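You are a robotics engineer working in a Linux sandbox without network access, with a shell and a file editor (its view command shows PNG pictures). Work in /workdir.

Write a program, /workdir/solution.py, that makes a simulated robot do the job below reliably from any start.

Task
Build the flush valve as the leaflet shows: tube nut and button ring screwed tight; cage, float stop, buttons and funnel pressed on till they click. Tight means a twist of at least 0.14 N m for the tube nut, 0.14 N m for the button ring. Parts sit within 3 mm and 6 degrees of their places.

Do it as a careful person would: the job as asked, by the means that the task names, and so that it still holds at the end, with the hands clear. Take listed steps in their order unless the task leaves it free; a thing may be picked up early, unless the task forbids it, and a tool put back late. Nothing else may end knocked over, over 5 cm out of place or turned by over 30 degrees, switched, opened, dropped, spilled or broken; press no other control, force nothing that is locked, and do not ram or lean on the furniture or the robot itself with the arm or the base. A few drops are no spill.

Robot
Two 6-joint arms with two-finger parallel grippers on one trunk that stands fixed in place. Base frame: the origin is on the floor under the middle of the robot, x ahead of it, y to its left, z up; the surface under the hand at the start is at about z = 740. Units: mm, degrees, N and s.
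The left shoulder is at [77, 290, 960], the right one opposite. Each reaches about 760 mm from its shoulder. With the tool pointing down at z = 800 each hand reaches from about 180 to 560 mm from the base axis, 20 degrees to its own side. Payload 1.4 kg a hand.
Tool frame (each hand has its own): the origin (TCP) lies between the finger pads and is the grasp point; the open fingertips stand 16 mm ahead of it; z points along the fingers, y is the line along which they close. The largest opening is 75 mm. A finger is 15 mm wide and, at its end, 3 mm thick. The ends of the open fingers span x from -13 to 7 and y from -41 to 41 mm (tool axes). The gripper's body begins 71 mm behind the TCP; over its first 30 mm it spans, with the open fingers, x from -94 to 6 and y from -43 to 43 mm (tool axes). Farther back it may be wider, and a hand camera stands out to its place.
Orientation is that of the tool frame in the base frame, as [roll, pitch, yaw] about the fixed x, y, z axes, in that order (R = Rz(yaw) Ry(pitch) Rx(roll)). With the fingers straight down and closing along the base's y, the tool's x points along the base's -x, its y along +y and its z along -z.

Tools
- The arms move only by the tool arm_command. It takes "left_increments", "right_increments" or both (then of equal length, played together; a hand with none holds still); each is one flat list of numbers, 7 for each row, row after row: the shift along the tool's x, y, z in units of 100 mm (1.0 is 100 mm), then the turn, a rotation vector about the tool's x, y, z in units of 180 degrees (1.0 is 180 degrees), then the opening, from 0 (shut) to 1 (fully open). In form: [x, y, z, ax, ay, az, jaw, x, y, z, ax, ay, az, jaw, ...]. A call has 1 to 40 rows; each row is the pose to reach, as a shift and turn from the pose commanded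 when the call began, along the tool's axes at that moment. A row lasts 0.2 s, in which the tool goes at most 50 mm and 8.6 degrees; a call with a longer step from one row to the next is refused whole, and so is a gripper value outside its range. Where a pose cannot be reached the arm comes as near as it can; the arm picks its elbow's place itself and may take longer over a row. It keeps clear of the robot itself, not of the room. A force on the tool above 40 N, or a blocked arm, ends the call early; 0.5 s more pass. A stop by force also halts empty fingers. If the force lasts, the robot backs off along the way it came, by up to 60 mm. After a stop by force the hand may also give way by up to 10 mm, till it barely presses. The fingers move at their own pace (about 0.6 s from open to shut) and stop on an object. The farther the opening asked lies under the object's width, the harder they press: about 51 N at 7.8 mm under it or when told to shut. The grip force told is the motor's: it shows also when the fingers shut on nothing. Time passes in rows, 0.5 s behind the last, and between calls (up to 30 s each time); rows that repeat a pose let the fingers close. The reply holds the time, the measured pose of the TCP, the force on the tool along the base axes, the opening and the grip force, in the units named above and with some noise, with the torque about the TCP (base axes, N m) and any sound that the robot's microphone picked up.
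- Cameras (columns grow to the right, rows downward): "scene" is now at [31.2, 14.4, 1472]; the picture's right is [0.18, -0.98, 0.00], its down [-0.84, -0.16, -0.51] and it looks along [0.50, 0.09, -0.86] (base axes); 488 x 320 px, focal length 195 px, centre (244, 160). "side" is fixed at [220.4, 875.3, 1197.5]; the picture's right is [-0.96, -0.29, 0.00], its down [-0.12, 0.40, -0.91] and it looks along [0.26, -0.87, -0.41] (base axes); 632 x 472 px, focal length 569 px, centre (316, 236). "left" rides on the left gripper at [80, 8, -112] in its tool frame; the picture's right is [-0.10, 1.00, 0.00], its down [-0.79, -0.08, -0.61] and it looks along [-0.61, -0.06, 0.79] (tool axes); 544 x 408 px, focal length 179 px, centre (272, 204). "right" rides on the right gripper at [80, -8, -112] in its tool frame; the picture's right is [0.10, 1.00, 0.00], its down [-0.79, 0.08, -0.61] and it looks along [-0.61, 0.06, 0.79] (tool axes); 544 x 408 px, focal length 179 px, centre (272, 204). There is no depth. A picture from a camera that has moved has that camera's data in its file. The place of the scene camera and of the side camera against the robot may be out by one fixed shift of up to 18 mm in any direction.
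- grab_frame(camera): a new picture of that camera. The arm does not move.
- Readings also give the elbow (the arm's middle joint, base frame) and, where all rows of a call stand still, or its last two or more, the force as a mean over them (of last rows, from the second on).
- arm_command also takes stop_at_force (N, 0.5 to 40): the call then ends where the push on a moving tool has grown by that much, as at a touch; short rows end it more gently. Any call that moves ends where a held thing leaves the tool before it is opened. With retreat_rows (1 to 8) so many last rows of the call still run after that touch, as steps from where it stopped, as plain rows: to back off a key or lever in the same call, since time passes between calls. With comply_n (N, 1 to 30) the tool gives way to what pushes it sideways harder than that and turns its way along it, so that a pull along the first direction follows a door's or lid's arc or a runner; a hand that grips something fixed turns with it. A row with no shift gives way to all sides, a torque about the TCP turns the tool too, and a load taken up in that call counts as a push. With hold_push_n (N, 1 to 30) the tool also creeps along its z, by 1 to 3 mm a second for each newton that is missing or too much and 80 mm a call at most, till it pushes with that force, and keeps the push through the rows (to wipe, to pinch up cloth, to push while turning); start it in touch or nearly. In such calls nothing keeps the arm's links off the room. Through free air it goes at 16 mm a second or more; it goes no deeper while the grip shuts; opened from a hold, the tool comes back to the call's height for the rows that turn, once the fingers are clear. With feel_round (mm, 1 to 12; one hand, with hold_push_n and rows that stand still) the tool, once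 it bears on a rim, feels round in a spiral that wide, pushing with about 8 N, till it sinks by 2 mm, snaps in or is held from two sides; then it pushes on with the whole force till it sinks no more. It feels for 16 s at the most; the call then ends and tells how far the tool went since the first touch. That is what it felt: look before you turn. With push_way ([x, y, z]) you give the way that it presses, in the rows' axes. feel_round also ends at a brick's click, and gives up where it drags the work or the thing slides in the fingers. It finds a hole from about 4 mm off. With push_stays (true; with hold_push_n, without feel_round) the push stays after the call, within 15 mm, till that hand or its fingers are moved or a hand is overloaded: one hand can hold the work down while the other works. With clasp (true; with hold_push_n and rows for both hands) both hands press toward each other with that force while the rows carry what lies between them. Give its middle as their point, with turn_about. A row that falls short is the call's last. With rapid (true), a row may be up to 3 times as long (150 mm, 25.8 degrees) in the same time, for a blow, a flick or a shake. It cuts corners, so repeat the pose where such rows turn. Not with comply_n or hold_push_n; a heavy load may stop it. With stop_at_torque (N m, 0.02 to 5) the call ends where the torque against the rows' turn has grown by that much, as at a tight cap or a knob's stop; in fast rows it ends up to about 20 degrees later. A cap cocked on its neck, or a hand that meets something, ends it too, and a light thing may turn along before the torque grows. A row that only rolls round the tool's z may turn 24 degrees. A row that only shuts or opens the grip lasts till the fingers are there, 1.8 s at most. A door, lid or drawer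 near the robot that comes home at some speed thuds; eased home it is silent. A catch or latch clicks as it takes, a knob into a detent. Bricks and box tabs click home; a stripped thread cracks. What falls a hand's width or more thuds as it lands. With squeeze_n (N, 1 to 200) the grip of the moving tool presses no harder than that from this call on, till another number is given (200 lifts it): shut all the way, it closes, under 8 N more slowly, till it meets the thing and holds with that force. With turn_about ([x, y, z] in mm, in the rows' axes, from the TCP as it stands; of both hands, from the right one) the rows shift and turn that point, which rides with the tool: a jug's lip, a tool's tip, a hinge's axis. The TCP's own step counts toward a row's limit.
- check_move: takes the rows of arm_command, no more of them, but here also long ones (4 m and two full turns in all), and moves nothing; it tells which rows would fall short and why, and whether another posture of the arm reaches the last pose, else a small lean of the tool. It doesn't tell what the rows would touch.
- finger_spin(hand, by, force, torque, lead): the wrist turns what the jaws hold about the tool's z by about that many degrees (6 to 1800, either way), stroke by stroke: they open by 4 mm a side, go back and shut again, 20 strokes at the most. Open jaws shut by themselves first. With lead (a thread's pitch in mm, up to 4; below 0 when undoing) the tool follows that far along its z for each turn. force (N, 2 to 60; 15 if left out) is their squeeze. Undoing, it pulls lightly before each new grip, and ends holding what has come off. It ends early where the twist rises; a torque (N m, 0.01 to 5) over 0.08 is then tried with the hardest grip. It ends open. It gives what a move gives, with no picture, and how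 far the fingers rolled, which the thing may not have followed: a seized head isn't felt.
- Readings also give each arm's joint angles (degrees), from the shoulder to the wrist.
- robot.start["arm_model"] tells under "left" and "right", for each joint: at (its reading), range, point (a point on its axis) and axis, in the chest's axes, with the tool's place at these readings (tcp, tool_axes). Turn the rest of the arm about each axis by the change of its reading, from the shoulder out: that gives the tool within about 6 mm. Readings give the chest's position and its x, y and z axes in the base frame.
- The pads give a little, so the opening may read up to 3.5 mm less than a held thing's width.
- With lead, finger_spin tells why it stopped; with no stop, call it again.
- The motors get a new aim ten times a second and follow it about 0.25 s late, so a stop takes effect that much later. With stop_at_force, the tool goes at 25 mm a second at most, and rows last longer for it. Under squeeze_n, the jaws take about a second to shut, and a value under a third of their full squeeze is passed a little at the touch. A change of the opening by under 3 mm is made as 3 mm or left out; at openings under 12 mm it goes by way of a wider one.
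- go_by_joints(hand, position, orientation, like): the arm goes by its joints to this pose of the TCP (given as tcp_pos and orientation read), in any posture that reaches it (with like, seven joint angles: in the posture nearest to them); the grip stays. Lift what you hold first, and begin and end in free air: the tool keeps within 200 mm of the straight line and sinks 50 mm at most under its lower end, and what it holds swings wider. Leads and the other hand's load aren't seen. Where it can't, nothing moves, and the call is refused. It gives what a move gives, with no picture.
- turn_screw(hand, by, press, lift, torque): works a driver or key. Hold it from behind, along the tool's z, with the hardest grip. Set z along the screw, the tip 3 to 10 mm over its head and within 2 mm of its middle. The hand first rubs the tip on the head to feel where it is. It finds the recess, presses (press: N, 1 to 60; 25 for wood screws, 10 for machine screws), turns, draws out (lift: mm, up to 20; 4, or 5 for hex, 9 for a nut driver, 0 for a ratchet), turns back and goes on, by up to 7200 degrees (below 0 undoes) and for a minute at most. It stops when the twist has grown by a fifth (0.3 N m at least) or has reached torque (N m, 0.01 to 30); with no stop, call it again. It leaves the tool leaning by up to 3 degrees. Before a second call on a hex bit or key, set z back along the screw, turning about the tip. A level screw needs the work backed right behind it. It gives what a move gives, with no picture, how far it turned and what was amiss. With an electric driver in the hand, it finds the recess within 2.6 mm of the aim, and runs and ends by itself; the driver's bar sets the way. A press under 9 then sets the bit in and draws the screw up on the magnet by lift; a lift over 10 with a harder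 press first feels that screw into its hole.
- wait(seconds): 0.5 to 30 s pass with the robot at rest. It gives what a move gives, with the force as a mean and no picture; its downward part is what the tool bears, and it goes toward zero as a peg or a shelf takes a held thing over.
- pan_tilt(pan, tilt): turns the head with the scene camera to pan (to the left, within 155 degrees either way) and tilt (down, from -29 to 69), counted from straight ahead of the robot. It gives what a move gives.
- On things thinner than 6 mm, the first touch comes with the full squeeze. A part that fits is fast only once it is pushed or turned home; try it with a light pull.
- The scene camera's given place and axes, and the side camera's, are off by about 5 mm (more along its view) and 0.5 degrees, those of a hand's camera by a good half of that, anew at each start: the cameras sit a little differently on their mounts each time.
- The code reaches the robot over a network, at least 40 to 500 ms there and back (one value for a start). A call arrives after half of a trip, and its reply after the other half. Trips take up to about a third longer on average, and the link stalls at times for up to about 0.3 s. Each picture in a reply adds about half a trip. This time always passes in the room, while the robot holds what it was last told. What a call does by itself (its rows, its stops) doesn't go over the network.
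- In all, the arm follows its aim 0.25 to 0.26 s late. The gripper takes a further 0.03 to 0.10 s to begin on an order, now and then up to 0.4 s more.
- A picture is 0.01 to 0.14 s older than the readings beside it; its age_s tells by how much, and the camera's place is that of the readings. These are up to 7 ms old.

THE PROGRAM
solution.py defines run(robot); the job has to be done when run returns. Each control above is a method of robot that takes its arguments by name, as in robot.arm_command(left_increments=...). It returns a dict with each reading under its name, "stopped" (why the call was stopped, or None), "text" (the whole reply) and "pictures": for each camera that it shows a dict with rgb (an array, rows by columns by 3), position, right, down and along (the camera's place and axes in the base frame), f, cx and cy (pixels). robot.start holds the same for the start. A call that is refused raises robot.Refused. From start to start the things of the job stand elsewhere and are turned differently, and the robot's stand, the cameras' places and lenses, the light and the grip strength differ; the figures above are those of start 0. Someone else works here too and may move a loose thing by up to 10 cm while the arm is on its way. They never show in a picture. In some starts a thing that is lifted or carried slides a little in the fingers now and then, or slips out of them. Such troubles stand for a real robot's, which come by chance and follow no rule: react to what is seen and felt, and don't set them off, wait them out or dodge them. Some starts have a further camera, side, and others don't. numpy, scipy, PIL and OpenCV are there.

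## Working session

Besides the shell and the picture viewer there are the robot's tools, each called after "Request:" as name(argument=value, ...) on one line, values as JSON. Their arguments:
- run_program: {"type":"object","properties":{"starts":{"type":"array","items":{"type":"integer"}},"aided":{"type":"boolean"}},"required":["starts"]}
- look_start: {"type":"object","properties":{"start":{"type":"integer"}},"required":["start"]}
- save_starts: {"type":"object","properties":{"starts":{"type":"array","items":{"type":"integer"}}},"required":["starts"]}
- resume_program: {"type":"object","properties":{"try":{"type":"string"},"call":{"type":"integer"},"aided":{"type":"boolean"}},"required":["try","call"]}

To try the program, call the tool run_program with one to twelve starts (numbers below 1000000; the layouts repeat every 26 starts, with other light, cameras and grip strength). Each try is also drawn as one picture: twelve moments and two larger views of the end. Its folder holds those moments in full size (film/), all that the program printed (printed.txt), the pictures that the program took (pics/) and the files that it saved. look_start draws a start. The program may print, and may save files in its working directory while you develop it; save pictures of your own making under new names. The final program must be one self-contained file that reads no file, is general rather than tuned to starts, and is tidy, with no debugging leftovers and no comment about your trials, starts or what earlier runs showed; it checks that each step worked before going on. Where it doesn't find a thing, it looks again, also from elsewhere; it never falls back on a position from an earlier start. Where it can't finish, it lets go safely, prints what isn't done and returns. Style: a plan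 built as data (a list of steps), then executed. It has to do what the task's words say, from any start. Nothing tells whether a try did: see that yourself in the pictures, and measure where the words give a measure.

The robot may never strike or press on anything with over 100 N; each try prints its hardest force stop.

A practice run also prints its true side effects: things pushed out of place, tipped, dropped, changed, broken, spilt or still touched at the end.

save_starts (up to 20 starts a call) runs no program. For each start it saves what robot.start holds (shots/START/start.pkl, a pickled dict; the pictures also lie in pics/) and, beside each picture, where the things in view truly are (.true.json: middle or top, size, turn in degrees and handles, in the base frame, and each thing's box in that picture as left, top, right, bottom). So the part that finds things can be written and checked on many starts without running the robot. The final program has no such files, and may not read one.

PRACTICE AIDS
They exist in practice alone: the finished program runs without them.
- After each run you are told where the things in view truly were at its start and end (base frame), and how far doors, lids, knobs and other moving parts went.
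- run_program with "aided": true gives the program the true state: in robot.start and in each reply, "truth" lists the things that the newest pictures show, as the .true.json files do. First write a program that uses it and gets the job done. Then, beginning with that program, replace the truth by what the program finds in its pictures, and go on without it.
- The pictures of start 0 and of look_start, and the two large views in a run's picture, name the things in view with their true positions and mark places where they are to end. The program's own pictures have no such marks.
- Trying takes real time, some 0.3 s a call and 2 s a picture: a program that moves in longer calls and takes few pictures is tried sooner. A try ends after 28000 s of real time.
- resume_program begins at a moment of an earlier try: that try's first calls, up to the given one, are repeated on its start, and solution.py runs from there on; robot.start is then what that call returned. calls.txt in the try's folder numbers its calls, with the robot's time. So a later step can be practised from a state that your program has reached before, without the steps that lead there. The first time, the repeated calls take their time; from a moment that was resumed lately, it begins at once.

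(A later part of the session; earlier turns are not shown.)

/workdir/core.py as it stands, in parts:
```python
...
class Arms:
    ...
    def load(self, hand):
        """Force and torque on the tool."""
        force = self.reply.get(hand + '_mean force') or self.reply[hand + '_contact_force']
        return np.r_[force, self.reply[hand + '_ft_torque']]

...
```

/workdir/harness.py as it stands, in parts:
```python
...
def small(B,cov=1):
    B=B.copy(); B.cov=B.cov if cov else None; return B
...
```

```bash
cd /workdir && cat src/g_scene.py src/i_skills.py
```

```text
# ---------------------------------------------------------------- the scene

def best_first(merit):
    order = np.argsort(-merit, axis=None)
    return order[np.isfinite(merit.flat[order])]


class Scene:
    """What stands where, and the moves and views that this leaves free."""

    def __init__(self, robot):
        self.robot = robot
        self.belief = Belief([*SHAPES, 'left camera', 'right camera', 'head'])
        self.arms = Arms(robot, self.belief)
        self.fixtures, self.table, self.leaflet, self.site = [], None, None, None
        self.held = {}          # hand: the part that it grips, and the grasp
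        self.random = np.random.default_rng(0)
        self.mounts = {hand: inv(self.arms.read_pose(hand)) @ Picture(robot.start['pictures'][hand]).stated
                       for hand in SIDE}
        for hand, mount in self.mounts.items():
            self.belief.put(hand + ' camera', hand, mount, spread([2, 2, 5], 0.3), mount)

    def parts(self):
        return [name for name in SHAPES if name in self.belief]

    def root(self, name):
        """The hand that carries a part, or None."""
        while name not in (None, *SIDE):
            name = self.belief.parent[name]
        return name

    def arm_solids(self, hand, q, opening=None):
        """The solids of an arm and their poses at the readings q; with an opening given, of the empty hand."""
        belief = self.belief
        frames = [belief.base(hand) @ T for T in links(hand, q + belief.bend(hand, q))]
        held = [(SHAPES[name], frames[-1] @ inv(belief[hand]) @ belief[name])
                for name in self.parts() if self.root(name) == hand and opening is None]
        solids = gripper(hand, opening or round(self.arms.opening(hand)))
        return [(solid, frames[-1]) for solid in solids] + held + [(solid, frames[k]) for k, solid in ARM_LINKS]

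    def other_arm(self, hand):
        return self.arm_solids(OTHER[hand], self.arms.joints(OTHER[hand]))

    def standing(self, but=()):
        return self.fixtures + [(SHAPES[name], self.belief[name]) for name in self.parts()
                                if name not in but and not self.root(name)]

    def room(self, hand, q, obstacles, opening=None, arm=None):
        """The gap that the arm keeps at each of the readings q; arm is the other arm's solids.

        With an opening given the hand is at work, and its fingertips may come closer than the rest.
        """
        solids, least = self.arm_solids(hand, q, opening), np.full(len(q), FAR)
        for k, (solid, poses) in enumerate(solids):
            near = obstacles + [(TRUNK, np.eye(4))] * (k < len(solids) - 2)
            gaps = np.minimum(clearance(solid, poses, near), headroom(solid, poses))
            least = np.minimum(least, 3 * gaps + 1.5 if opening and k == 0 else gaps)
            if arm:
                least = np.minimum(least, clearance(solid, poses, arm, ARM_MARGIN))
        return least

    def ease_of(self, hand, poses, obstacles, opening, rise=40, strict=True, push=0, arm=None):
        """How comfortably the hand works at each pose, up to rise mm above it, and pushing down; -inf where it can't."""
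        merit, flat = np.full(poses.shape[:-2], -np.inf), poses.reshape(-1, 4, 4)
        k = np.flatnonzero((flat[:, 2, 2] < 0.1) & (abs(flat[:, 2, 1]) < 0.55))
        q, raised = self.belief.reach(hand, flat[k]), self.belief.reach(hand, lifted(flat[k], rise))
        pressed = self.arms.pushing(hand, q, [0, 0, 12], push)
        margin = np.min([joint_margin(q), joint_margin(raised), joint_margin(pressed) + 4], axis=0)
        keep = (margin > (7 if strict else 1)) & (abs(q - raised).max(1) < 60)
        keep &= np.all([headroom(solid, flat[k]) > 0.5 for solid in gripper(hand, opening)], axis=0)
        k, margin = k[keep], margin[keep]
        gap = self.room(hand, q[keep], obstacles, opening, self.other_arm(hand) if self.busy(OTHER[hand]) else arm)
        for solid, T in self.arm_solids(hand, pressed[keep], opening)[:-2] if push else ():
            gap = np.minimum(gap, clearance(solid, T, [(TRUNK, np.eye(4))], ARM_MARGIN))
        slant = ((180 - tilt(flat[k])) / 40) ** 2 + 4 * abs(flat[k, 2, 1])
        cost = 12 / gap.clip(0.5, 15) + 12 / margin.clip(1, 30) + slant
        merit.flat[k] = np.where(gap > (3 if strict else 0.5), -cost, -np.inf)
        return merit

    def grasp_merits(self, hand, name, T, spare, **needs):
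        """Rates every grasp and heading for the part at T."""
        (every, clear), obstacles = grasps(name), self.standing([name])
        merit = np.full(clear.shape, -np.inf)
        for width in {g.width for g in every}:
            rows = [k for k, g in enumerate(every) if g.width == width and clear[k].any()]
            poses = T @ np.array([every[k].tool(HEADINGS) for k in rows])
            usable = clear[rows]
            rated = np.full(usable.shape, -np.inf)
            rated[usable] = self.ease_of(hand, poses[usable], obstacles, every[rows[0]].opening(spare), **needs)
            merit[rows] = rated
        return merit

    def route(self, hand, goal):
        """Joint stations that lead to the goal in free air, or None; it climbs from both ends till they can be joined."""
        belief, obstacles, arm = self.belief, self.standing(), self.other_arm(hand)
        ends = np.array([self.arms.joints(hand), goal])
        gaps, places, known = self.room(hand, ends, obstacles, arm=arm), belief.tool(hand, ends)[:, :3, 3], {}

        def free(a, b, margin):
            key = a.tobytes() + b.tobytes(), margin
            if key not in known:
                q = np.linspace(a, b, int(abs(b - a).max() / 2.5) + 3)
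                away = norm(belief.tool(hand, q)[:, None, :3, 3] - places, axis=2)
                wanted = np.minimum(margin, (gaps - 1.5 + margin / 150 * away).min(1))
                known[key] = (self.room(hand, q, obstacles, arm=arm) >= wanted).all()
            return known[key]

        def climb(q, margin, jitter):
            chain = [q]
            for rise in (30, 50, 60, 70):
                T = belief.tool(hand, chain[-1])
                steps = np.r_[[belief.reach(hand, shift(z=rise) @ T)], chain[-1] + self.random.normal(0, jitter, (40, 6))]
                steps = steps.clip(JOINT_MIN + 3, JOINT_MAX - 3)
                gain = (belief.tool(hand, steps)[:, 2, 3] - T[2, 3]).clip(None, rise)
                merit = gain + 2 * self.room(hand, steps, obstacles, arm=arm) - norm(steps - chain[-1], axis=1) / 4
                chain += list(islice((q for q in steps[best_first(merit)[:6]] if free(chain[-1], q, margin)), 1))
            return chain

        if gaps[1] < 0:
            return None
        if free(*ends, 18):
            return [goal]
        for margin, jitter in ((18, 4), (18, 8), (18, 14), (14, 20), (12, 8), (12, 14), (10, 25), (10, 25)):
            out, back = (climb(q, margin, jitter) for q in ends)
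            for i, j in sorted(np.ndindex(len(out), len(back)), key=sum):
                if free(out[i], back[j], margin):
                    way = out[:i + 1] + back[j::-1]
                    for k in range(len(way) - 2, 0, -1):
                        if free(way[k - 1], way[k + 1], margin):
                            del way[k]
                    return way[1:]
        return None

    def above(self, hand, T):
        """The lowest pose straight over T at which the hand has room to swing, open and shut, or else the roomiest."""
        poses = shift(z=np.arange(0, 200, 15)) @ T
        q = self.belief.reach(hand, poses)
        gaps = self.room(hand, q, self.standing(), arm=self.other_arm(hand))
        passable = np.logical_and.accumulate((joint_margin(q) > 2) & (gaps > gaps[0] - 1.5))
        if not self.busy(hand):
            gaps = np.minimum(gaps, clearance(MITTEN, poses, self.standing()) + 8)
        return poses[np.where(passable, gaps.clip(None, 14), -np.inf).argmax()]

    def travel(self, hand, T, opening=None):
        """Takes the hand to T through free air, and the other hand out of its way if need be."""
        arms, belief = self.arms, self.belief
        first = self.above(hand, belief[hand])
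        if first[2, 3] > belief[hand][2, 3] + 1:
            arms.line(hand, first, mm=25, hold=0)
        if opening:
            arms.grip(hand, opening)
        last = self.above(hand, T)
        way = self.route(hand, belief.reach(hand, last))
        if way is None and not self.busy(OTHER[hand]) and not self.parked(OTHER[hand]) and T is not PARK[hand]:
            self.park(OTHER[hand])
            way = self.route(hand, belief.reach(hand, last))
        if way is None:
            raise NoWay('no free way for the %s hand' % hand)
        arms.sweep(hand, way)
        if last[2, 3] > T[2, 3] + 1:
            arms.line(hand, T, mm=20)

    def busy(self, hand):
        return hand in self.held

    def parked(self, hand):
        return norm((self.belief[hand] - PARK[hand])[:3, 3]) < 50

    def park(self, hand):
        if not self.parked(hand) and not self.busy(hand):
            self.travel(hand, PARK[hand])

    def make_way(self, hand, poses, opening=None):
        """Parks the other hand if it is near where this one is going to work."""
        solids = self.arm_solids(hand, self.belief.reach(hand, np.array(poses)), opening)
        if min(clearance(solid, T, self.other_arm(hand), ARM_MARGIN).min() for solid, T in solids) < 18:
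            self.park(OTHER[hand])

    def views(self, hand, point, merit, distances=(130, 170, 220), but=(), arm=None):
        """The poses from which the hand's camera sees the point, best first; merit rates the directions to the camera."""
        mount = self.belief.local[hand + ' camera']
        rays = np.array([(turn('y', -a) @ turn('x', b))[:3, 2]
                         for a, b in ((14, -28), (14, 28), (33, -38), (33, 38), (0, -40), (0, 40))])
        spots = mount[:3, 3] + np.multiply.outer(distances, rays).reshape(-1, 3)
        heading, lean = np.mgrid[-180:180:15, -25:81:13].reshape(2, -1)
        poses = (shift(*point) @ down(heading, lean)[:, None] @ shift(*-spots.T)).reshape(-1, 4, 4)
        poses = np.r_[poses, [self.belief[hand]]]
        q = self.belief.reach(hand, poses)
        eyes, seen = carry(poses, mount[:3, 3]), carry(inv(poses @ mount), point)
        score = merit(unit(eyes - point)) - np.log(seen[:, 2].clip(1)) - norm(q - self.arms.joints(hand), axis=1) / 400
        score[-1] += 0.3 if (abs(seen[-1, :2]) / [0.9, 0.6] < seen[-1, 2]).all() else -np.inf
        keep = (joint_margin(q) > 6) & np.isfinite(score) & (abs(q[:, 0]) < 100)
        arm = self.other_arm(hand) if arm is None else arm
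        for solid, T in self.standing(but) + arm[1:2]:
            if solid.distance(carry(inv(T), point)) > 0:
                keep[keep] = ~solid.hides(carry(inv(T), eyes[keep]), carry(inv(T), point))
        keep[-1] &= not any(solid.hides(mount[None, :3, 3], carry(inv(poses[-1]), point))[0]
                            for solid, _ in self.arm_solids(hand, q[-1])[:2])
        order = best_first(np.where(keep, score, -np.inf))
        for first in range(0, len(order), 60):
            batch = order[first:first + 60]
            yield from poses[batch[self.room(hand, q[batch], self.standing(), arm=arm) > 15]][::4]

    def go_and_see(self, hand, point, merit, **options):
        """Takes the hand to the best view of the point that it can get to; tells whether there was one."""
        for T in islice(self.views(hand, point, merit, **options), 3):
            try:
                if norm(log(inv(T) @ self.belief[hand])) > 1e-3:
                    self.travel(hand, T)
                return True
            except NoWay:
                continue
        return False

    def frame(self, camera):
        return Picture(self.robot.grab_frame(camera=camera)['pictures'][camera])

    def shoot(self, hand):
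        """A picture taken with the arm at rest; the camera's stated place tells where the arm has crept to."""
        for _ in range(4):
            picture, before = self.frame(hand), self.belief[hand]
            self.belief.read(hand, joints_for(hand, picture.stated @ inv(self.mounts[hand])))
            if norm((self.belief[hand] - before)[:3, 3]) < 0.7:
                break
        return picture

    def look(self, hand, *doubts):
        """Takes a picture and fits the belief to it; returns how well it bears out each part in view."""
        return self.study(self.shoot(hand), hand, *doubts)

    def study(self, picture, hand, *doubts):
        """For doubts, each a part and a spread, it also tries whether these parts have moved by so much."""
        solids = {name: (SHAPES[name], COLOUR[name]) for name in self.parts()}
        own, other = gripper(hand, round(self.arms.opening(hand)))[:2], self.other_arm(hand)
        other = other[:3] + other[-len(ARM_LINKS):]

        @lru_cache(maxsize=1)
        def placed(belief):
            return {name: (SHAPES[name], belief[name]) for name in solids}, [(solid, belief[hand]) for solid in own]

        def screens(belief, name):
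            parts, fingers = placed(belief)
            return [v for n, v in parts.items() if n != name] + fingers + other

        belief, rating = align(self.belief, picture, hand + ' camera', solids, screens)
        doubts = [doubt for doubt in doubts if doubt[0] in rating and rating[doubt[0]][1] < 0.7]
        if doubts:
            loose = self.belief.copy()
            for doubt in doubts:
                loose.loosen(*doubt)
            loose, second = align(loose, picture, hand + ' camera', solids, screens)
            if any(second[name][1] > max(rating[name][1] + 0.12, FAIR) for name, *_ in doubts if name in second):
                belief, rating = loose, second
        self.belief.become(belief)
        return rating

    def calibrate(self, hand, picture):
        """Fits the camera's place on the hand to the outline of the empty fingers."""
        fingers = {hand: (Fingers(self.arms.opening(hand)), 'dark')}
        belief, rating = align(self.belief, picture, hand + ' camera', fingers, lambda *_: [])
        if rating[hand][1] > 0.7:
            self.belief.become(belief)
        return rating[hand][1] > 0.7


PARK = {hand: shift(200, 450 * side, 1000) @ down(20 * side, 0) for hand, side in SIDE.items()}


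# ---------------------------------------------------------------- handling parts

WORK_ROOM = Solid(box((-100, 135), (-70, 70), (-10, 300)), box((-120, 180), (-115, 115), (33, 300)))
CARRYING_GRIP, HARDEST_GRIP = 35, 200


def pairing(name, pick, place):
    """The best grasp for both ends of a move: its merit, its index and the index of its heading at the pick."""
    total = pick + (place if name in KEYED else place.max(1, keepdims=True))
    return total.max(), *np.unravel_index(total.argmax(), total.shape)


class Handler(Finder):
    """Picks parts up and puts them down."""

    def __init__(self, robot):
        super().__init__(robot)
        self.whim = 0.0         # chance in the choice of grasps, so that attempts differ; from 1 on, cramped ones will do

    def level(self, name):
        """A part's pose; a round part is turned about its axis till its x points ahead, or down if it lies."""
        T = self.belief[name]
        return T if name in KEYED else T @ turn('z', 180 + bearing(T[2, :2]) if lying(T) else bearing(T[0, :2]))

    def merits(self, name, T, spare=6, strict=True, **needs):
        """For each hand, the merit of every grasp and heading on the part at T."""
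        return {hand: self.grasp_merits(hand, name, T, spare, strict=strict and self.whim < 1, **needs)
                + self.whim * self.random.normal(size=(len(grasps(name)[0]), 1)) for hand in SIDE}

    # ------------------------------------------------------------ room on the table

    def free_spots(self, name, lasting):
        """Spots with room for a part, in turn within reach of both hands and of each; lasting ones spare the site."""
        spots = np.mgrid[200:620:15, -570:571:15].reshape(2, -1).T.astype(float)
        points = np.c_[spots, np.full(len(spots), TABLE + 8)]
        gaps = [solid.distance(carry(inv(T), points)) - 12 * (carry(T, solid.extremes)[:, 2].max() > TABLE + 40)
                for solid, T in self.standing([name]) + [(WORK_ROOM, self.site)] * lasting]
        gap = np.min(gaps + [self.inside_table(spots) + 15], axis=0)
        gap -= norm(SHAPES[name].extremes[:, :2], axis=1).max()
        merit = np.where(gap > 12, gap.clip(0, 45), -np.inf) - norm(spots - self.belief[name][:2, 3], axis=1) / 30
        reach = np.array([norm(spots - shoulder(hand)[:2], axis=1) for hand in SIDE])
        left, right = (abs(reach - 360) - 50).clip(0)
        both, chosen = (reach.max(0) - 450).clip(0) / 2 + (280 - reach.min(0)).clip(0), []
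        for cost in (both, left, right, both, left, right):
            for k in best_first(merit - cost)[:1]:
                chosen.append(spots[k])
                merit[norm(spots - spots[k], axis=1) < 70] = -np.inf
        return chosen

    def stages(self, name, lasting=False):
        """Free poses for a part on the table, in batches: standing, then lying or turned."""
        spots, (upright, *others) = self.free_spots(name, lasting), rests(name)
        turned = [upright] if name in KEYED else [R for R in others if lying(R)]
        yield [shift(*spot) @ R for spot in spots for R in [upright] + [R for R in others if not lying(R)] * lasting]
        yield [shift(*spot) @ turn('z', yaw) @ R for spot in spots[:3] for R in turned for yaw in range(0, 360, 45)]

    def crowding(self, site):
        """The parts that lie where the valve would stand at that site."""
        return [name for name in self.parts() if name != 'foot' and not self.belief.parent[name]
                and WORK_ROOM.distance(carry(inv(site) @ self.belief[name], SHAPES[name].extremes)).min() < 0]

    def choose_site(self):
        """Where the foot shall stand: across the robot, with the socket well within reach of one hand."""
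        options = []
        for hand, side in SIDE.items():
            for x, y in np.mgrid[280:501:15, 30:241:15].reshape(2, -1).T:
                site = shift(x, y * side, TABLE) @ turn('z', 90 * side)
                near = norm(carry(site, [SOCKET_X, 0, 0])[:2] - shoulder(hand)[:2])
                far = norm(site[:2, 3] - shoulder(OTHER[hand])[:2])
                if (290 < near < 385 and self.inside_table(carry(site, SHAPES['foot'].corners)[:, :2]).min() > 25
                        and clearance(WORK_ROOM, site[None], self.fixtures)[0] > 0):
                    options.append((abs(near - 330) / 25 + max(far - 450, 0) / 50 + len(self.crowding(site)), site))
        if not options:
            raise Trouble('there is no room on the table')
        return min(options, key=lambda option: option[0])[1]

    # ------------------------------------------------------------ taking

    def confirm(self, hand, name):
        """Makes sure that a part is still about where it is believed to be."""
        if not any(self.sees(hand, name) for _ in range(2)):
            self.lose(self.bottom(name))
            raise Trouble('the %s is not where it was' % name)

    def miss(self, hand, T):
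        return (self.belief[hand] - T)[:3, 3]

    def grasp_pose(self, name, grasp, heading):
        """Where the tool has to be to grasp the part as it is now believed to rest."""
        T = self.level(name)
        if name not in KEYED and tilt(T) < 20:
            T = shift(*carry(T, [0, 0, grasp.height])) @ shift(z=-grasp.height)
        return T @ grasp.tool(heading)

    def holds(self, hand):
        return self.arms.opening(hand) > self.held[hand][1].width - 6 and self.arms.reply[hand + '_gripper_force'] > 0.35

    def clamp(self, hand, squeeze=CARRYING_GRIP):
        """Shuts the hand on its part; one that gives is only just pinched, so that it stays round."""
        name, grasp = self.held[hand]
        if not SHAPES[name].give:
            return self.arms.grip(hand, 0, squeeze)
        for pinch in (1.2, 2, 3):
            if not self.holds(hand):
                self.arms.grip(hand, grasp.opening(3))
                self.arms.grip(hand, grasp.width - pinch)

    def close_on(self, hand, name, grasp, heading, squeeze):
        """Brings the open hand down round a part and shuts it."""
        arms = self.arms
        for _ in range(4):
            arms.line(hand, self.grasp_pose(name, grasp, heading), mm=16)
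            self.confirm(hand, name)
            miss = self.miss(hand, self.grasp_pose(name, grasp, heading))
            if norm(miss) > 15 or (abs(miss) < [1.3, 1.3, 1.5]).all():
                break
        if norm(miss) > 4:
            raise Trouble('the %s hand does not get round the %s' % (hand, name))
        self.held[hand] = name, grasp
        self.clamp(hand, squeeze)
        if not self.holds(hand) or arms.opening(hand) > grasp.width + 2:
            raise Trouble('the fingers missed the %s' % name)

    def seize(self, hand, name, grasp, heading, squeeze=CARRYING_GRIP, spare=6):
        """Goes to a part, makes sure that it is still there, and shuts the hand on it."""
        arms, target = self.arms, self.grasp_pose(name, grasp, heading)
        over = carry(self.belief[name], SHAPES[name].extremes)[:, 2].max() - target[2, 3] + 16
        self.make_way(hand, [target, shift(z=40) @ target], grasp.opening(spare))
        self.travel(hand, lifted(target, min(over + 14, 60)), grasp.opening(spare))
        self.confirm(hand, name)
        target = self.grasp_pose(name, grasp, heading)
        if norm(self.miss(hand, target)[:2]) > 2.5:
            arms.line(hand, lifted(target, min(over + 4, 55)))
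        self.close_on(hand, name, grasp, heading, squeeze)

    def take(self, hand, name, grasp):
        """Takes in that the fingers have centred the part and now carry it."""
        belief = self.belief
        belief.attach(name, hand)
        belief.loosen(name, spread([0.4, 2, 0.3], [2, 0.6, 0.6 if name in KEYED else 2]), grasp.pads)
        belief.pin(name, lambda T: np.r_[carry(T, [0, 0, grasp.height])[1], T[1, 2]], [0.2, 0.01])

    def pick(self, hand, name, grasp, heading):
        self.seize(hand, name, grasp, heading)
        self.take(hand, name, grasp)
        self.arms.line(hand, shift(z=30) @ self.belief[hand], mm=20)
        self.check_held(hand)

    def check_held(self, hand, viewers=(), doubts=()):
        """Looks at the part in the fingers, allowing for its having slid."""
        name, grasp = self.held[hand]
        if not self.holds(hand):
            raise Trouble('the %s has slipped out of the fingers' % name)
        for viewer in (hand, *viewers):
            slide = spread([4, 0.2, 4], [0.5, 6, 1])
            rating = self.look(viewer, (name, slide, grasp.pads), *doubts)
            if viewer == hand and name in rating and rating[name][1] < FAIR:
                self.look(hand, (name, 2.5 * slide, grasp.pads))

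    # ------------------------------------------------------------ putting down

    def tool_for(self, name, T):
        """The tool's pose that puts the held part at T."""
        return T @ inv(self.belief.local[name])

    def best_turn(self, hand, T, **needs):
        """The merit and the turn about its axis with which the held part is best put at T."""
        name, grasp = self.held[hand]
        turns = turn('z', np.zeros(1) if name in KEYED else np.arange(0, 360, 5.0))
        poses = self.tool_for(name, shift(z=2.5) @ T @ turns)
        merit = self.ease_of(hand, poses, self.standing(), grasp.opening(4), strict=False, **needs)
        return merit.max(), turns[merit.argmax()]

    def spin_for(self, hand, T, **needs):
        merit, spin = self.best_turn(hand, T, **needs)
        if not np.isfinite(merit):
            raise Trouble('the %s cannot be put there as it is held' % self.held[hand][0])
        return spin

    def carry_to(self, hand, T):
        name, grasp = self.held[hand]
        self.make_way(hand, [self.tool_for(name, T)])
        self.travel(hand, self.tool_for(name, T))
        self.belief.loosen(name, spread([0.5, 0.1, 0.5], [0.1, 1, 0.1]), grasp.pads)

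    def let_go(self, hand, rise=35):
        arms = self.arms
        arms.line(hand, self.belief[hand], hold=2)
        arms.grip(hand, self.held.pop(hand)[1].opening(4))
        arms.line(hand, lifted(self.belief[hand], rise), mm=20)

    def put_down(self, hand, T):
        arms, belief, name = self.arms, self.belief, self.held[hand][0]
        T = T @ self.spin_for(hand, T)
        self.carry_to(hand, shift(z=25) @ T)
        self.check_held(hand)
        arms.line(hand, self.tool_for(name, shift(z=6) @ T), mm=16)
        arms.line(hand, self.tool_for(name, shift(z=-2.5) @ T), mm=4, touch=True)
        belief.attach(name, None)
        belief.loosen(name, spread([1, 1, 2], 2))
        self.settle(name)
        self.let_go(hand)
        self.confirm(hand, name)

    def put_aside(self, hand):
        """Puts the held part down wherever that is easiest."""
        for batch in self.stages(self.held[hand][0]):
            rated = [(self.best_turn(hand, T)[0], T) for T in batch]
            merit, T = max(rated, key=lambda option: option[0], default=(-np.inf, None))
            if np.isfinite(merit):
                return self.put_down(hand, T)
        raise Trouble('there is no place to put the %s down' % self.held[hand][0])

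    # ------------------------------------------------------------ whole moves

    def next_move(self, name, goals):
        """The first move on the best way to one of the goals, by way of the table if need be.

        A goal is a pose (None for the part's seat) with its merits.  Returns the hand, the grasp, its heading, the pose
        to take the part to, and whether that is a goal.
        """
        start, staged = self.merits(name, self.level(name)), []
        nodes = ends = [(T, merits, 0.0) for T, merits in goals]
        for batch in ([], *self.stages(name)):
            staged += [(T, self.merits(name, T)) for T in batch]
            for _ in range(2):
                nodes = ends + [(T, m, max(worth + pairing(name, m[h], n[h])[0] - 3 for _, n, worth in nodes for h in SIDE))
                                for T, m in staged]
            total, hand, T, merits, worth = max(((worth + pairing(name, start[h], m[h])[0], h, T, m, worth)
                                                 for T, m, worth in nodes for h in SIDE), key=lambda option: option[0])
            if total > (-16 if batch else -8):
                break
        if not np.isfinite(total):
            raise Trouble('no grasp brings the %s nearer to its place' % name)
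        _, k, heading = pairing(name, start[hand], merits[hand])
        return hand, grasps(name)[0][k], HEADINGS[heading], T, worth == 0

    def fetch(self, name, goals):
        """Leaves the part in a hand that can take it to one of the goals(); returns that hand and goal."""
        for _ in range(4):
            if name in self.unproven:
                self.check_ends(name)
            hand, grasp, heading, T, last = self.next_move(name, goals())
            self.pick(hand, name, grasp, heading)
            if last:
                return hand, T
            self.put_down(hand, T)
        raise Trouble('the %s does not get into a good grasp' % name)

    def move(self, name, poses):
        """Takes a part to one of these poses on the table."""
        self.put_down(*self.fetch(name, lambda: [(T, self.merits(name, T)) for T in poses]))

    def clear_away(self, name):
        """Takes a part off the site, if it can be done, in the way that it rests or upright."""
        rest = tilt(self.belief[name])
        self.move(name, [T for batch in self.stages(name, lasting=True) for T in batch
                         if tilt(T) < 1 or abs(tilt(T) - rest) < 10][:14])
```

```bash
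cd /workdir && cat src/j_build.py
```

```text
# ---------------------------------------------------------------- building

@dataclass(frozen=True)
class Fit:
    """A part, the part on which it sits, and its seat (x, z) there.

    stops are the heights over the seat at which it meets something, each with the play that it has there.
    """
    part: str
    base: str
    seat: tuple
    stops: tuple
    finish: str = 'rest'

    @property
    def clear(self):
        """The height over the seat at which the part is free of everything."""
        return self.stops[0][0] + 10 * (self.part == 'nut')

    @property
    def needs(self):
        """How far the hand has to rise over the seat, and how hard it has to push there."""
        return dict(rise=self.clear + 15, push=PUSHES[-1] * (self.finish == 'click'))


SHOVED = 'foot', spread([4, 4, 0.1], [0.3, 0.3, 5])
PUSHES = 8, 15, 20, 24, 28, 31, 34
SPIRAL = np.array([0.6 * np.sqrt(k) * turn('z', 137.5 * k)[:2, 0] for k in (0, *range(14))])
SCREW_STEP, PITCH, FIRM_PUSH = 3, 2.0, 28
STIFF, TIGHT = 0.1, 0.2       # N m; the second leaves the 0.14 asked for after the arm's own friction


def tight(twists):
    """Whether the twists of successive small steps show a tight thread: a hard stop, or a long run well over the mark."""
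    return sum(twists[-1:]) > 2 * TIGHT or sum(twists[-4:]) / 4 > TIGHT * (1.4 if len(twists) < 14 else 1)


class Builder(Handler):
    """Puts parts together."""

    def __init__(self, robot):
        super().__init__(robot)
        self.fast = set()       # the parts that have clicked or are tight

    def seat(self, fit, height=0.0):
        T = self.belief[fit.base] @ shift(fit.seat[0], 0, fit.seat[1] + height)
        if fit.part == 'cover':
            T = T @ turn('z', bearing(carry(inv(T) @ self.belief['tube'], [0, 0, 130])))
        return T

    def offset(self, fit):
        """The part's pose seen from its seat."""
        return inv(self.seat(fit)) @ self.belief[fit.part]

    def height(self, fit):
        return self.offset(fit)[2, 3]

    def stray(self, fit, aside=(0, 0)):
        """How far the part's mouth, or the cover's eye, is from where it has to pass, or from that far aside of it."""
        points = np.array([[0, 0, 0]] + [[SOCKET_X, 0, 8]] * (fit.part == 'cover'))
        return norm((carry(self.offset(fit), points) - points)[:, :2] - aside, axis=1).max()

    def goal(self, fit):
        """The merits of the grasps for putting the part on; one that has to click is held nearly from above."""
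        unfit = [[-np.inf if not g.mounts else -(g.lean / 20) ** 4 * (fit.finish == 'click')] for g in grasps(fit.part)[0]]
        return {hand: merit + unfit for hand, merit in self.merits(fit.part, self.seat(fit), 4, **fit.needs).items()}

    def watch(self, hand, fit, spin):
        """Puts the other hand's camera where it sees the joint from the side, across this hand's own view.

        Returns the hands that watch.
        """
        viewer, belief = OTHER[hand], self.belief
        point = self.seat(fit, fit.stops[-1][0] + 4)[:3, 3]
        poses = self.tool_for(fit.part, self.seat(fit, np.array([fit.stops[-1][0] + 4, -2, fit.needs['rise']])) @ spin)
        q = list(belief.reach(hand, poses))
        q += [self.arms.pushing(hand, q[1], [0, 0, 12], fit.needs['push'])] * (fit.finish == 'click')
        arm = [solid for joints in q for solid in self.arm_solids(hand, joints)]
        own = unit((carry(poses[0], belief.local[hand + ' camera'][:3, 3]) - point)[:2])
        below = ['foot'] + [name for name in self.parts() if norm(belief[name][:2, 3] - point[:2]) < 15]

        def merit(towards):
            across = abs(unit(towards[:, :2]) @ [own[1], -own[0]])
            return 1.5 * across.clip(0, 0.8) - 1.5 * (abs(towards[:, 2] - 0.3) - 0.12).clip(0)

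        if self.go_and_see(viewer, point, merit, distances=(130, 170, 220, 290), but=below, arm=arm):
            return [viewer]
        self.park(viewer)
        return []

    def jostle(self, fit, grasp):
        """Allows for what a touch between the parts may have done."""
        self.belief.loosen('foot', spread([0.7, 0.7, 0.02], [0.05, 0.05, 0.7]))
        self.belief.loosen(fit.part, spread([0.3, 0.05, 0.3], [0.3, 1, 0.2]), grasp.pads)
        if fit.part == 'nut':
            self.belief.loosen('tube', spread(0.05, [0.4, 0.4, 0]))

    def hover(self, hand, fit):
        """Brings the held part over its seat, wherever the valve stands by now; returns its turn and who watches."""
        for _ in range(3):
            seat = self.seat(fit)
            spin = self.spin_for(hand, seat, **fit.needs)
            self.carry_to(hand, self.seat(fit, fit.needs['rise']) @ spin)
            viewers = self.watch(hand, fit, spin)
            self.check_held(hand)
            if not any(self.sees(viewer, 'foot') for viewer in (*viewers, hand)):
                self.relocate()
            elif norm((self.seat(fit) - seat)[:3, 3]) < 12:
                return spin, viewers
        raise Trouble('the %s does not get over its seat' % fit.part)

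    def bring_on(self, hand, fit):
        """Lowers the held part past each of its stops; where it bears on one, it tries again in a spiral round there."""
        arms = self.arms
        spin, viewers = self.hover(hand, fit)

        def move_to(height, aside, **options):
            if not arms.line(hand, self.tool_for(fit.part, self.seat(fit, height) @ shift(*aside) @ spin), **options):
                if not viewers:
                    raise Trouble('the %s hand falls short of the seat' % hand)
                self.park(viewers.pop())
            if arms.loaded[hand]:
                self.jostle(fit, self.held[hand][1])
            self.check_held(hand, viewers, [SHOVED])

        def sinks_to(height, aside, lag):
            move_to(height, aside, mm=2.5, hold=2, touch=True)
            return self.height(fit) < height + lag

        arms.heard = ''
        for height, play in fit.stops:
            lag = 9.5 if fit.finish == 'screw' and height == fit.stops[-1][0] else 4.5
            for aside in play * SPIRAL:
                for _ in range(3):
                    move_to(height + 3.5, aside, mm=8)
                    if self.stray(fit, aside) < 0.6 * play:
                        break
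                if sinks_to(height - 7.5, aside, lag) and (height < 20 or sinks_to(height - 15, (0, 0), lag)):
                    break
            else:
                raise Trouble('the %s does not go on' % fit.part)
        return viewers

    def lower(self, hand, fit):
        """Slides the held part down to its seat in stages, as long as it follows."""
        spin = turn('z', bearing(self.offset(fit)[:2, 0]))
        for height in np.arange(-2, max(self.height(fit) - 2, 0), 13)[::-1]:
            self.arms.line(hand, self.tool_for(fit.part, self.seat(fit, height) @ spin), mm=5, touch=True)
            if self.height(fit) > height + 7:
                break
        self.jostle(fit, self.held[hand][1])

    def press(self, hand, fit):
        """Presses the held part home, harder and harder till it clicks."""
        arms = self.arms
        q, point, force = arms.commanded(hand), self.belief.local[fit.part][:3, 3], 0
        arms.grip(hand, 0, HARDEST_GRIP)
        for push in PUSHES:
            if 'snap' in arms.heard or not arms.bear(hand, q, point, np.linspace(force, push, 3)[1:], may_stop=True):
                break
            force = push
        if force:
            arms.bear(hand, arms.joints(hand), point, np.linspace(force, 0, 5)[1:] * arms.loaded[hand], hold=1)
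        if 'snap' in arms.heard:
            self.fast.add(fit.part)
        self.jostle(fit, self.held[hand][1])

    def look_on_base(self, fit, viewers, heights):
        """Looks at which of these heights over its seat a part is; tells whether the pictures allow any of them."""
        belief, pictures = self.belief, [(self.shoot(viewer), viewer) for viewer in viewers]
        before, spin, outcomes = belief.copy(), turn('z', bearing(belief.local[fit.part][:2, 0])), []
        for height in heights:
            belief.become(before.copy())
            belief.put(fit.part, fit.base, shift(fit.seat[0], 0, fit.seat[1] + height) @ spin, spread([0.4, 0.4, 1], 1))
            ratings = [self.study(*picture, SHOVED, (fit.part, spread([0.5, 0.5, 5], 3))) for picture in pictures]
            shares = [rating[fit.part][1] for rating in ratings if fit.part in rating]
            outcomes.append((max(shares, default=FAIR) + 0.1 * (height == heights[0]), belief.copy()))
        share, best = max(outcomes, key=lambda outcome: outcome[0])
        belief.become(best)
        return share > FAIR + 0.09

    def leave(self, hand, fit, viewers=()):
        """Lets go of a part that is on its base, and looks whether it stays there or slides down."""
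        height = max(self.height(fit), 0)
        likely = 0 if fit.finish == 'rest' or fit.part in self.fast else min(height, fit.stops[-1][0])
        heights = [likely, height] if height > likely + 4 else [likely]
        self.belief.attach(fit.part, fit.base)
        self.let_go(hand, rise=25)
        viewers = hand, *viewers
        for _ in range(3):
            if self.look_on_base(fit, viewers, heights) or fit.part in self.fast:
                return
            viewers = [self.overlook(self.seat(fit, 10)[:3, 3], 35, self.family('foot')) or hand]
        self.dropped(fit.part)
        raise Trouble('the %s is not on its base' % fit.part)

    def regrip(self, fit):
        """Takes a part that is on its base from above; returns the hand."""
        merits = self.merits(fit.part, self.level(fit.part), 4, strict=False, rise=25, push=fit.needs['push'])
        steep = np.array([[-(g.lean / 15) ** 2] for g in grasps(fit.part)[0]])
        hand = max(SIDE, key=lambda h: (merits[h] + steep).max())
        merit, k, heading = pairing(fit.part, merits[hand], steep)
        if not np.isfinite(merit):
            raise Trouble('the %s cannot be gripped in its place' % fit.part)
        grasp = grasps(fit.part)[0][k]
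        self.park(OTHER[hand])
        self.seize(hand, fit.part, grasp, HEADINGS[heading], spare=4)
        self.take(hand, fit.part, grasp)
        return hand

    def stroke(self, fit):
        """The hand, the grasp and the headings, clockwise, of the longest turn on the part where it is."""
        T, every, options = shift(*self.belief[fit.part][:3, 3]), grasps(fit.part)[0], []
        for hand, merit in self.merits(fit.part, T, rise=12, push=FIRM_PUSH * (fit.part != 'nut')).items():
            for k in np.flatnonzero((np.isfinite(merit).sum(1) > 1) & (not self.busy(hand))):
                q = self.belief.reach(hand, T @ every[k].tool(HEADINGS))
                for first in range(len(HEADINGS)):
                    worth, i = 0, first
                    while merit[k, i] > -6 and abs(q[i] - q[min(i + 1, first)]).max() < 40 and first - i < 11:
                        worth, i = worth + 1 / (1 - 0.4 * min(merit[k, i], 0)), i - 1
                    if first - i > 2:
                        options.append((worth, hand, every[k], HEADINGS[first] - np.arange(0, 15 * (first - i - 1) + 1, SCREW_STEP)))
        if not options:
            raise Trouble('there is no room to turn the %s' % fit.part)
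        return max(options, key=lambda option: option[0])[1:]

    def hold_foot(self, hand, poses):
        """Grips the foot by its rod, clear of the other hand at these poses."""
        arm = [solid for q in self.belief.reach(OTHER[hand], poses) for solid in self.arm_solids(OTHER[hand], q, 60)]
        holds = [Grasp(lean, 42, 16, 4, x=ROD_X) for lean in range(-60, 61, 5)]
        merit = self.ease_of(hand, self.belief['foot'] @ np.array([g.tool(HEADINGS) for g in holds]), self.standing(),
                             holds[0].opening(6), rise=70, arm=arm)
        for k, heading in zip(*np.unravel_index(best_first(merit)[:1], merit.shape)):
            self.seize(hand, 'foot', holds[k], HEADINGS[heading], HARDEST_GRIP)

    def twist(self, hand, fit, headings):
        """Turns the gripped part through the headings till it stiffens, then on in small steps till it is tight.

        If no hand holds the foot, a push keeps it still.  Returns the headings that were passed.
        """
        arms, grasp = self.arms, self.held[hand][1]
        point, (push, firm) = grasp.pads[:3, 3], (6, 6) if self.busy(OTHER[hand]) else (18, FIRM_PUSH)
        path = self.belief.reach(hand, self.grasp_pose(fit.part, grasp, headings))
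        q, last, twists = arms.lead(hand, path), len(path) - 1, []
        arms.bear(hand, q[0], point, np.linspace(0, push, 4)[1:], hold=0)
        if not arms.bear(hand, q[last % 2::2], point, push, stop_at_torque=STIFF, may_stop=True):
            last, push = norm(path - arms.joints(hand), axis=1).argmin(), firm
            q = path - path[last] + arms.joints(hand)
            arms.bear(hand, q[last], point, np.linspace(0, push, 5)[1:], hold=0)
            for last in range(len(q))[last + 1:last + 15]:
                arms.bear(hand, q[last], point, push, hold=1)
                twists.append(arms.load(hand)[5])
                if tight(twists):
                    break
        elif arms.load(hand)[5] > TIGHT:
            twists = [arms.steady_load(hand, 4)[5]] * 4
        if tight(twists):
            self.fast.add(fit.part)
        arms.bear(hand, arms.joints(hand), point, np.linspace(push, 0, 5)[1:], hold=0)
        return headings[:last + 1]

    def screw(self, fit):
        """Turns the part stroke by stroke till it is tight; a light grip on the nut slips before its thread strips."""
        arms, belief, planned, turned = self.arms, self.belief, None, 0
        squeeze = 30 if fit.part == 'nut' else HARDEST_GRIP
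        while turned < 1450 and fit.part not in self.fast:
            if planned is None or (abs(log(inv(planned) @ belief['foot'])) > spread(8, 10)).any():
                hand, grasp, headings = self.stroke(fit)
                poses = self.grasp_pose(fit.part, grasp, headings[::5])
                if fit.part == 'nut' and not self.busy(OTHER[hand]):
                    self.hold_foot(OTHER[hand], np.r_[poses, lifted(poses[:1], 60)])
                self.park(OTHER[hand])
                self.seize(hand, fit.part, grasp, headings[0], squeeze)
                planned = belief['foot']
            else:
                arms.jaw[hand] = grasp.opening(6)
                arms.follow(hand, lifted(self.grasp_pose(fit.part, grasp, passed[::-1]), 12), mm=20)
                self.confirm(hand, fit.part)
                self.close_on(hand, fit.part, grasp, headings[0], squeeze)
            passed = self.twist(hand, fit, headings)
            self.let_go(hand, 12)
            turned += np.ptp(passed) + SCREW_STEP
            belief.local[fit.part] = shift(z=-min(PITCH * np.ptp(passed) / 360, self.height(fit))) @ belief.local[fit.part]
            belief.loosen('foot', spread([2, 2, 0.02], [0.05, 0.05, 3]))
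            belief.loosen(fit.part, spread([0.1, 0.1, 0.3], 0.3))
            seen = self.sees(hand, fit.part)
        if self.busy(OTHER[hand]):
            self.let_go(OTHER[hand])
            seen = self.sees(OTHER[hand], 'foot')
        if not seen:
            self.lose('foot')

    def mount(self, fit):
        """Puts a part on and makes it fast, going on from where an earlier attempt has left it."""
        belief, hand, viewers = self.belief, None, []
        if belief.parent[fit.part] != fit.base:
            hand, _ = self.fetch(fit.part, lambda: [(None, self.goal(fit))])
            viewers = self.bring_on(hand, fit)
        elif fit.finish != 'screw' and fit.part not in self.fast:
            hand = self.regrip(fit)
        if hand:
            if fit.finish == 'click':
                self.press(hand, fit)
            elif fit.finish == 'rest':
                self.lower(hand, fit)
            self.leave(hand, fit, viewers)
        if fit.finish == 'screw' and fit.part not in self.fast:
            self.screw(fit)
        if fit.finish != 'rest' and fit.part not in self.fast:
            raise Trouble('the %s %s' % (fit.part, 'is not tight' if fit.finish == 'screw' else 'has not clicked'))
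        if fit.finish == 'rest' and self.height(fit) > 2.5:
            raise Trouble('the %s sits too high' % fit.part)
        belief.pin(fit.part, lambda T: T[2, 3:] - fit.seat[1], [0.3])

    def prepare(self):
        """Stands the foot where both hands can work on it, with room round it."""
        if self.site is None:
            self.site = self.choose_site()
        for name in self.crowding(self.site):
            self.clear_away(name)
        if (abs(log(inv(self.site) @ self.belief['foot'])) > spread(15, 12)).any():
            self.move('foot', [self.site])

    def free_hands(self, fit=None):
        """Gets rid of what the hands hold: a part that is on its base stays there, another goes back on the table."""
        arms, belief = self.arms, self.belief
        for hand, (name, grasp) in list(self.held.items()):
            self.clamp(hand)
            gone = not self.holds(hand)
            lined_up = fit and fit.part == name and self.stray(fit) < 5
            if belief.parent[name] != hand:
                self.let_go(hand)
                if gone:
                    self.lose(self.bottom(name))
            elif lined_up and (gone or self.height(fit) < fit.stops[0][0] - 3):
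                self.leave(hand, fit)
            elif gone:
                self.dropped(name)
                self.let_go(hand)
            else:
                arms.line(hand, shift(z=20) @ belief[hand], mm=10)
                self.put_aside(hand)

    def attempt(self, action, *fit):
        """Tries a step several times and tells if it worked; each try begins with empty hands and a look for what is lost."""
        for count in range(7):
            self.whim = min(count / 3, 1)
            try:
                if self.table is not None:
                    self.furnish()
                self.free_hands(*fit)
                if count > 1:
                    for hand in SIDE:
                        self.park(hand)
                if self.table is not None:
                    self.search(*(f.part for f in fit))
                action(*fit)
                return True
            except (Trouble, self.robot.Refused) as trouble:
                print('Trouble:', trouble)
        return False

    def withdraw(self, fit=None):
        """Empties the hands and takes them clear of the work."""
        for hand in SIDE:
            for action in (lambda: self.free_hands(fit), lambda: self.park(hand)):
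                with suppress(Trouble, self.robot.Refused):
                    action()


PLAN = [
    Fit('tube', 'foot', (SOCKET_X, 16), ((18, 1.1),)),
    Fit('nut', 'tube', (0, 8), ((116, 1.2), (7, 1)), 'screw'),
    Fit('seal', 'foot', (0, 16), ((56, 1.4),)),
    Fit('piston', 'foot', (0, 30), ((42, 1.4),)),
    Fit('ring float', 'piston', (0, 4), ((64, 2),)),
    Fit('cage', 'foot', (0, 16), ((82, 4), (8, 1.5)), 'click'),
    Fit('side float', 'foot', (ROD_X, 50), ((50, 1.4),)),
    Fit('float stop', 'foot', (ROD_X, 90), ((10, 1.6),), 'click'),
    Fit('cover', 'cage', (0, 92), ((34, 1.4), (8, 2))),
    Fit('button ring', 'cover', (0, 14), ((8, 0.8),), 'screw'),
    Fit('small button', 'cover', (GREEN_X, 22), ((9, 1.5),), 'click'),
    Fit('large button', 'cover', (BLUE_X, 22), ((9, 1.5),), 'click'),
    Fit('funnel', 'tube', (0, 124), ((10, 1),), 'click'),
]


def run(robot):
    builder, undone, fit = Builder(robot), list(PLAN), None
    if builder.attempt(builder.survey) and builder.attempt(builder.prepare):
        for fit in PLAN:
            if builder.attempt(builder.mount, fit):
                undone.remove(fit)
            elif builder.belief.parent.get(fit.part) != fit.base:
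                break
    builder.withdraw(fit)
    print('Not done: ' + ', '.join(fit.part for fit in undone) if undone else 'The valve is built.')
```

```bash
cd /workdir && cat > t36.py <<'EOF'
import pickle,numpy as np,sys
D=[]
for r in sys.argv[1:]: D+=pickle.load(open(f'runs/{r}/small.pkl','rb'))
np.set_printoptions(precision=2,suppress=True,linewidth=200)
for mode in sorted({d['mode'] for d in D}):
    M=np.array([d['miss'] for d in D if d['mode']==mode]).reshape(-1,15,3)
    print(mode,'rms xy per k',np.sqrt((M[...,:2]**2).sum(-1).mean(0)))
    print(mode,'rms z  per k',np.sqrt((M[...,2]**2).mean(0)))
    print(mode,'all xy',np.sqrt((M[:,1:,:2]**2).sum(-1).mean()),'z',np.sqrt((M[:,1:,2]**2).mean()), 'per block',np.sqrt((M[:,1:]**2).sum(-1).mean(1)))
EOF
python3 t36.py 028_start3 028_start4
```

```text
A rms xy per k [1.84 0.57 0.68 1.05 0.92 0.76 0.97 0.76 0.66 0.71 0.85 0.91 1.1  0.66 0.85]
A rms z  per k [1.69 1.62 1.65 1.18 1.53 1.13 1.7  1.15 1.21 1.74 1.07 2.39 2.13 1.56 1.13]
A all xy 0.8315539357623821 z 1.5620957473660093 per block [1.53 1.97 2.99 1.15 1.68 1.71 1.24 1.11]
B rms xy per k [1.91 0.71 0.91 0.95 0.8  0.82 1.16 0.85 0.46 0.94 0.68 0.7  0.87 0.79 0.45]
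B rms z  per k [2.5  2.25 1.39 1.45 0.91 1.26 1.74 0.96 0.89 1.4  0.82 1.1  1.08 0.68 1.23]
B all xy 0.8126651222731097 z 1.288725378629263 per block [1.74 1.28 2.17 1.25 1.97 0.86 1.48 0.91]
C rms xy per k [2.28 1.56 0.71 0.88 0.97 0.97 1.03 1.   1.32 0.91 1.1  0.62 0.93 0.61 0.57]
C rms z  per k [3.04 3.54 0.53 1.04 1.05 1.29 1.21 1.23 1.56 1.92 1.05 0.64 1.66 1.29 0.8 ]
C all xy 0.9774229328897452 z 1.5197260983397511 per block [2.51 1.16 1.54 1.15 2.39 1.24 2.42 1.3 ]
```

```bash
cd /workdir && cat src/c_parts.py && grep -n "class Grasp" -A75 src/b_solid.py src/e_belief.py src/a_geo.py src/d_picture.py | head -120; cat ed.py; grep -n "17.8" fake.py
```

```text
# ---------------------------------------------------------------- the parts

SOCKET_X, ROD_X, BLUE_X, GREEN_X = 64.0, -50.0, -9.8, 12.1


def peg(radius, low, high, bevel, x=0.0):
    return Lathe([(0, low), (radius, low), (radius, high - bevel), (radius - bevel, high), (0, high)], x)


def knob(radius, height, bore):
    return Lathe([(0, 10), (bore, 10), (bore, 0.8), (bore + 0.8, 0), (radius, 0), (radius, height - 1.5),
                  (radius - 1.5, height), (0, height)])


SHAPES = {
    'foot': Solid(sleeve(36, 0, 0, 16), Lathe([(29.4, 16), (33, 16), (33, 24), (30.6, 24), (29.4, 22.8)]),
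                  peg(5, 16, 72, 1.1), peg(8, 15.5, 50, 0.3, ROD_X), peg(4, 50, 100, 1, ROD_X),
                  Lathe([(13.2, 15.8), (16.5, 15.8), (16.5, 34), (14.1, 34), (13.2, 33)], SOCKET_X),
                  box((-65.7, -32), (-14.6, 14.6), (0.3, 15.3)), box((30, 82.9), (-18.7, 18.7), (0.3, 15.6))),
    'tube': Solid(sleeve(13, 9.2, 0, 134)),
    'nut': Solid(Lathe([(16.8, 0), (20.9, 0), (20.9, 15), (13.3, 15), (13.3, 10), (16.8, 10)])),
    'seal': Solid(Lathe([(5.3, 0), (23.9, 0), (23.9, 3.8), (9.5, 3.8), (9.5, 13.8), (5.3, 13.8)]), give=0.04),
    'piston': Solid(Lathe([(5.4, 0), (22, 0), (22, 3.9), (11, 3.9), (11, 66.5), (9.5, 68), (0, 68), (0, 60), (5.4, 60)])),
    'ring float': Solid(sleeve(21.9, 11.6, 0, 30)),
    'cage': Solid(sleeve(28.9, 26.5, 0, 9.7), sleeve(28.9, 26.5, 29.7, 99.8)),
    'side float': Solid(sleeve(14.8, 4.4, 0, 28)),
    'float stop': Solid(knob(7.9, 17.1, 4.2)),
    'cover': Solid(Lathe([(0, 0), (24.3, 0), (25.2, 1), (25.2, 7.8), (28.9, 7.8), (28.9, 13.7), (21.9, 13.7), (21.9, 21.8),
                          (0, 21.8)]),
                   sleeve(18, 14.4, 7.9, 13.7, SOCKET_X), box((27, 48), (-7, 7), (8, 13.6)),
                   peg(3.45, 21.8, 30.8, 0.7, BLUE_X), peg(2.45, 21.8, 30.8, 0.7, GREEN_X)),
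    'button ring': Solid(sleeve(27.9, 22.6, 0, 15)),
    'large button': Solid(knob(10.4, 19, 3.7)),
    'small button': Solid(knob(7.4, 19, 2.7)),
    'funnel': Solid(Lathe([(13.3, 0), (16.4, 0), (16.4, 14.8), (20.9, 26), (17.7, 26), (13.3, 14.8)])),
}
COLOUR = {'foot': 'grey', 'tube': 'white', 'nut': 'black', 'seal': 'red', 'piston': 'blue', 'ring float': 'yellow',
          'cage': 'white', 'side float': 'green', 'float stop': 'orange', 'cover': 'grey', 'button ring': 'chrome',
          'large button': 'chrome', 'small button': 'chrome', 'funnel': 'blue'}
KEYED = ('foot', 'cover')         # all other parts are round
KNOBS = ('float stop', 'large button', 'small button')
REVERSIBLE = ('tube', 'ring float', 'side float', 'button ring', *KNOBS)      # in outline, both ends look the same

# Where a part is gripped: height on its axis, width there, how far along the fingers the pads meet it,
# and False if that grip serves only to move it over the table.
GRIPS = {'foot': [(50, 10, 4)], 'tube': [(108, 26, 7)], 'nut': [(9.5, 41.8, 9)], 'seal': [(10, 19, 11.5)],
         'piston': [(50, 22, 7)], 'ring float': [(19, 43.8, 7)], 'cage': [(82, 57.8, 4), (45, 57.8, 10, False)],
         'side float': [(17, 29.6, 7)], 'float stop': [(10, 15.8, 10), (9, 15.8, 13)],
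         'cover': [(18.5, 43.8, 12.5), (10.5, 57.8, 9, False)], 'button ring': [(9.5, 55.8, 10)],
         'large button': [(13, 20.8, 11.5)], 'small button': [(12.5, 14.8, 13)], 'funnel': [(25, 41.8, 7)]}
LEANS, HEADINGS = np.arange(-180, 180, 5.0), np.arange(-180, 180, 15.0)
PAD_X = 1.5


@dataclass(frozen=True)
class Grasp:
    lean: float
    height: float
    width: float
    depth: float
    mounts: bool = True
    x: float = 0.0

    def tool(self, heading):
        """The tool's pose in the part's frame; leaning fingers sit higher, so that their corners reach no lower."""
        tips = np.array([(x - PAD_X, z - self.depth) for x, z, _ in FINGER[0][:3]])
        dip = (tips @ [np.sin(rad(self.lean)), np.cos(rad(self.lean))]).max() - tips[0, 1]
        raised = self.height + max(dip, 0) * (abs(self.lean) < 55)
        return shift(self.x, 0, raised) @ down(heading, self.lean) @ shift(-PAD_X, 0, -self.depth)

    @property
    def pads(self):
        """Where in the tool's frame the pads meet the part."""
        return shift(PAD_X, 0, self.depth)

    def opening(self, spare):
        return min(round(self.width + 2 * spare), 75)


@lru_cache(maxsize=None)
def grasps(name):
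    """The grasps of a part, and for each of them and each heading whether the open hand is clear of the part."""
    every, clear = [], []
    for grip in GRIPS[name]:
        here = [Grasp(lean, *grip) for lean in LEANS]
        poses = np.array([g.tool(HEADINGS if name in KEYED else HEADINGS[:1]) for g in here])
        tips, *rest = (clearance(solid, poses.reshape(-1, 4, 4), [(SHAPES[name], np.eye(4))]).reshape(len(here), -1)
                       for solid in gripper('left', here[0].opening(4)))
        every += here
        clear += list(np.broadcast_to((tips > 0.3) & (np.min(rest, axis=0) > 3), (len(here), len(HEADINGS))))
    return every, np.array(clear)


@lru_cache(maxsize=None)
def rests(name):
    """The poses in which a part can rest on the table with its middle over the origin; upright comes first."""
    solid, found = SHAPES[name], [np.eye(4)]
    if name not in KEYED:
        r, z = np.vstack([piece.profile for piece in solid.pieces]).T
        hull = ConvexHull(np.c_[np.r_[r, -r], np.r_[z, z]])
        for (a, b), (nr, nz, _) in zip(hull.points[hull.simplices], hull.equations):
            if nr > -0.01 and nz > -0.99 and norm(b - a) > 11:
                found.append(turn('y', 180 - deg(np.arctan2(nr, nz))))
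    return [shift(*-carry(R, solid.middle)[:2], TABLE - carry(R, solid.extremes)[:, 2].min()) @ R for R in found]


def lying(T):
    return 20 < tilt(T) < 160
def sub(p,a,b,c=1):
    p='/workdir/src/'+p; s=open(p).read(); assert s.count(a)>=1,(p,a); open(p,'w').write(s.replace(a,b) if c==0 else s.replace(a,b,c))
def cut(p,a,b,new):
    p='/workdir/src/'+p; s=open(p).read(); i=s.index(a); j=s.index(b,i) if b else len(s); open(p,'w').write(s[:i]+new+s[j:])
13:                s.r={**s.r,h+'_tcp_pos':list(s.T[h][:3,3]),h+'_orientation':list(Rotation.from_matrix(s.T[h][:3,:3]).as_euler('xyz',degrees=True)),h+'_opening':R[-1,6]*75,h+'_gripper_force':9*(R[-1,6]<.01 or abs(R[-1,6]*75-17.8)<.05),'stopped':None,'time_s':s.t}
```

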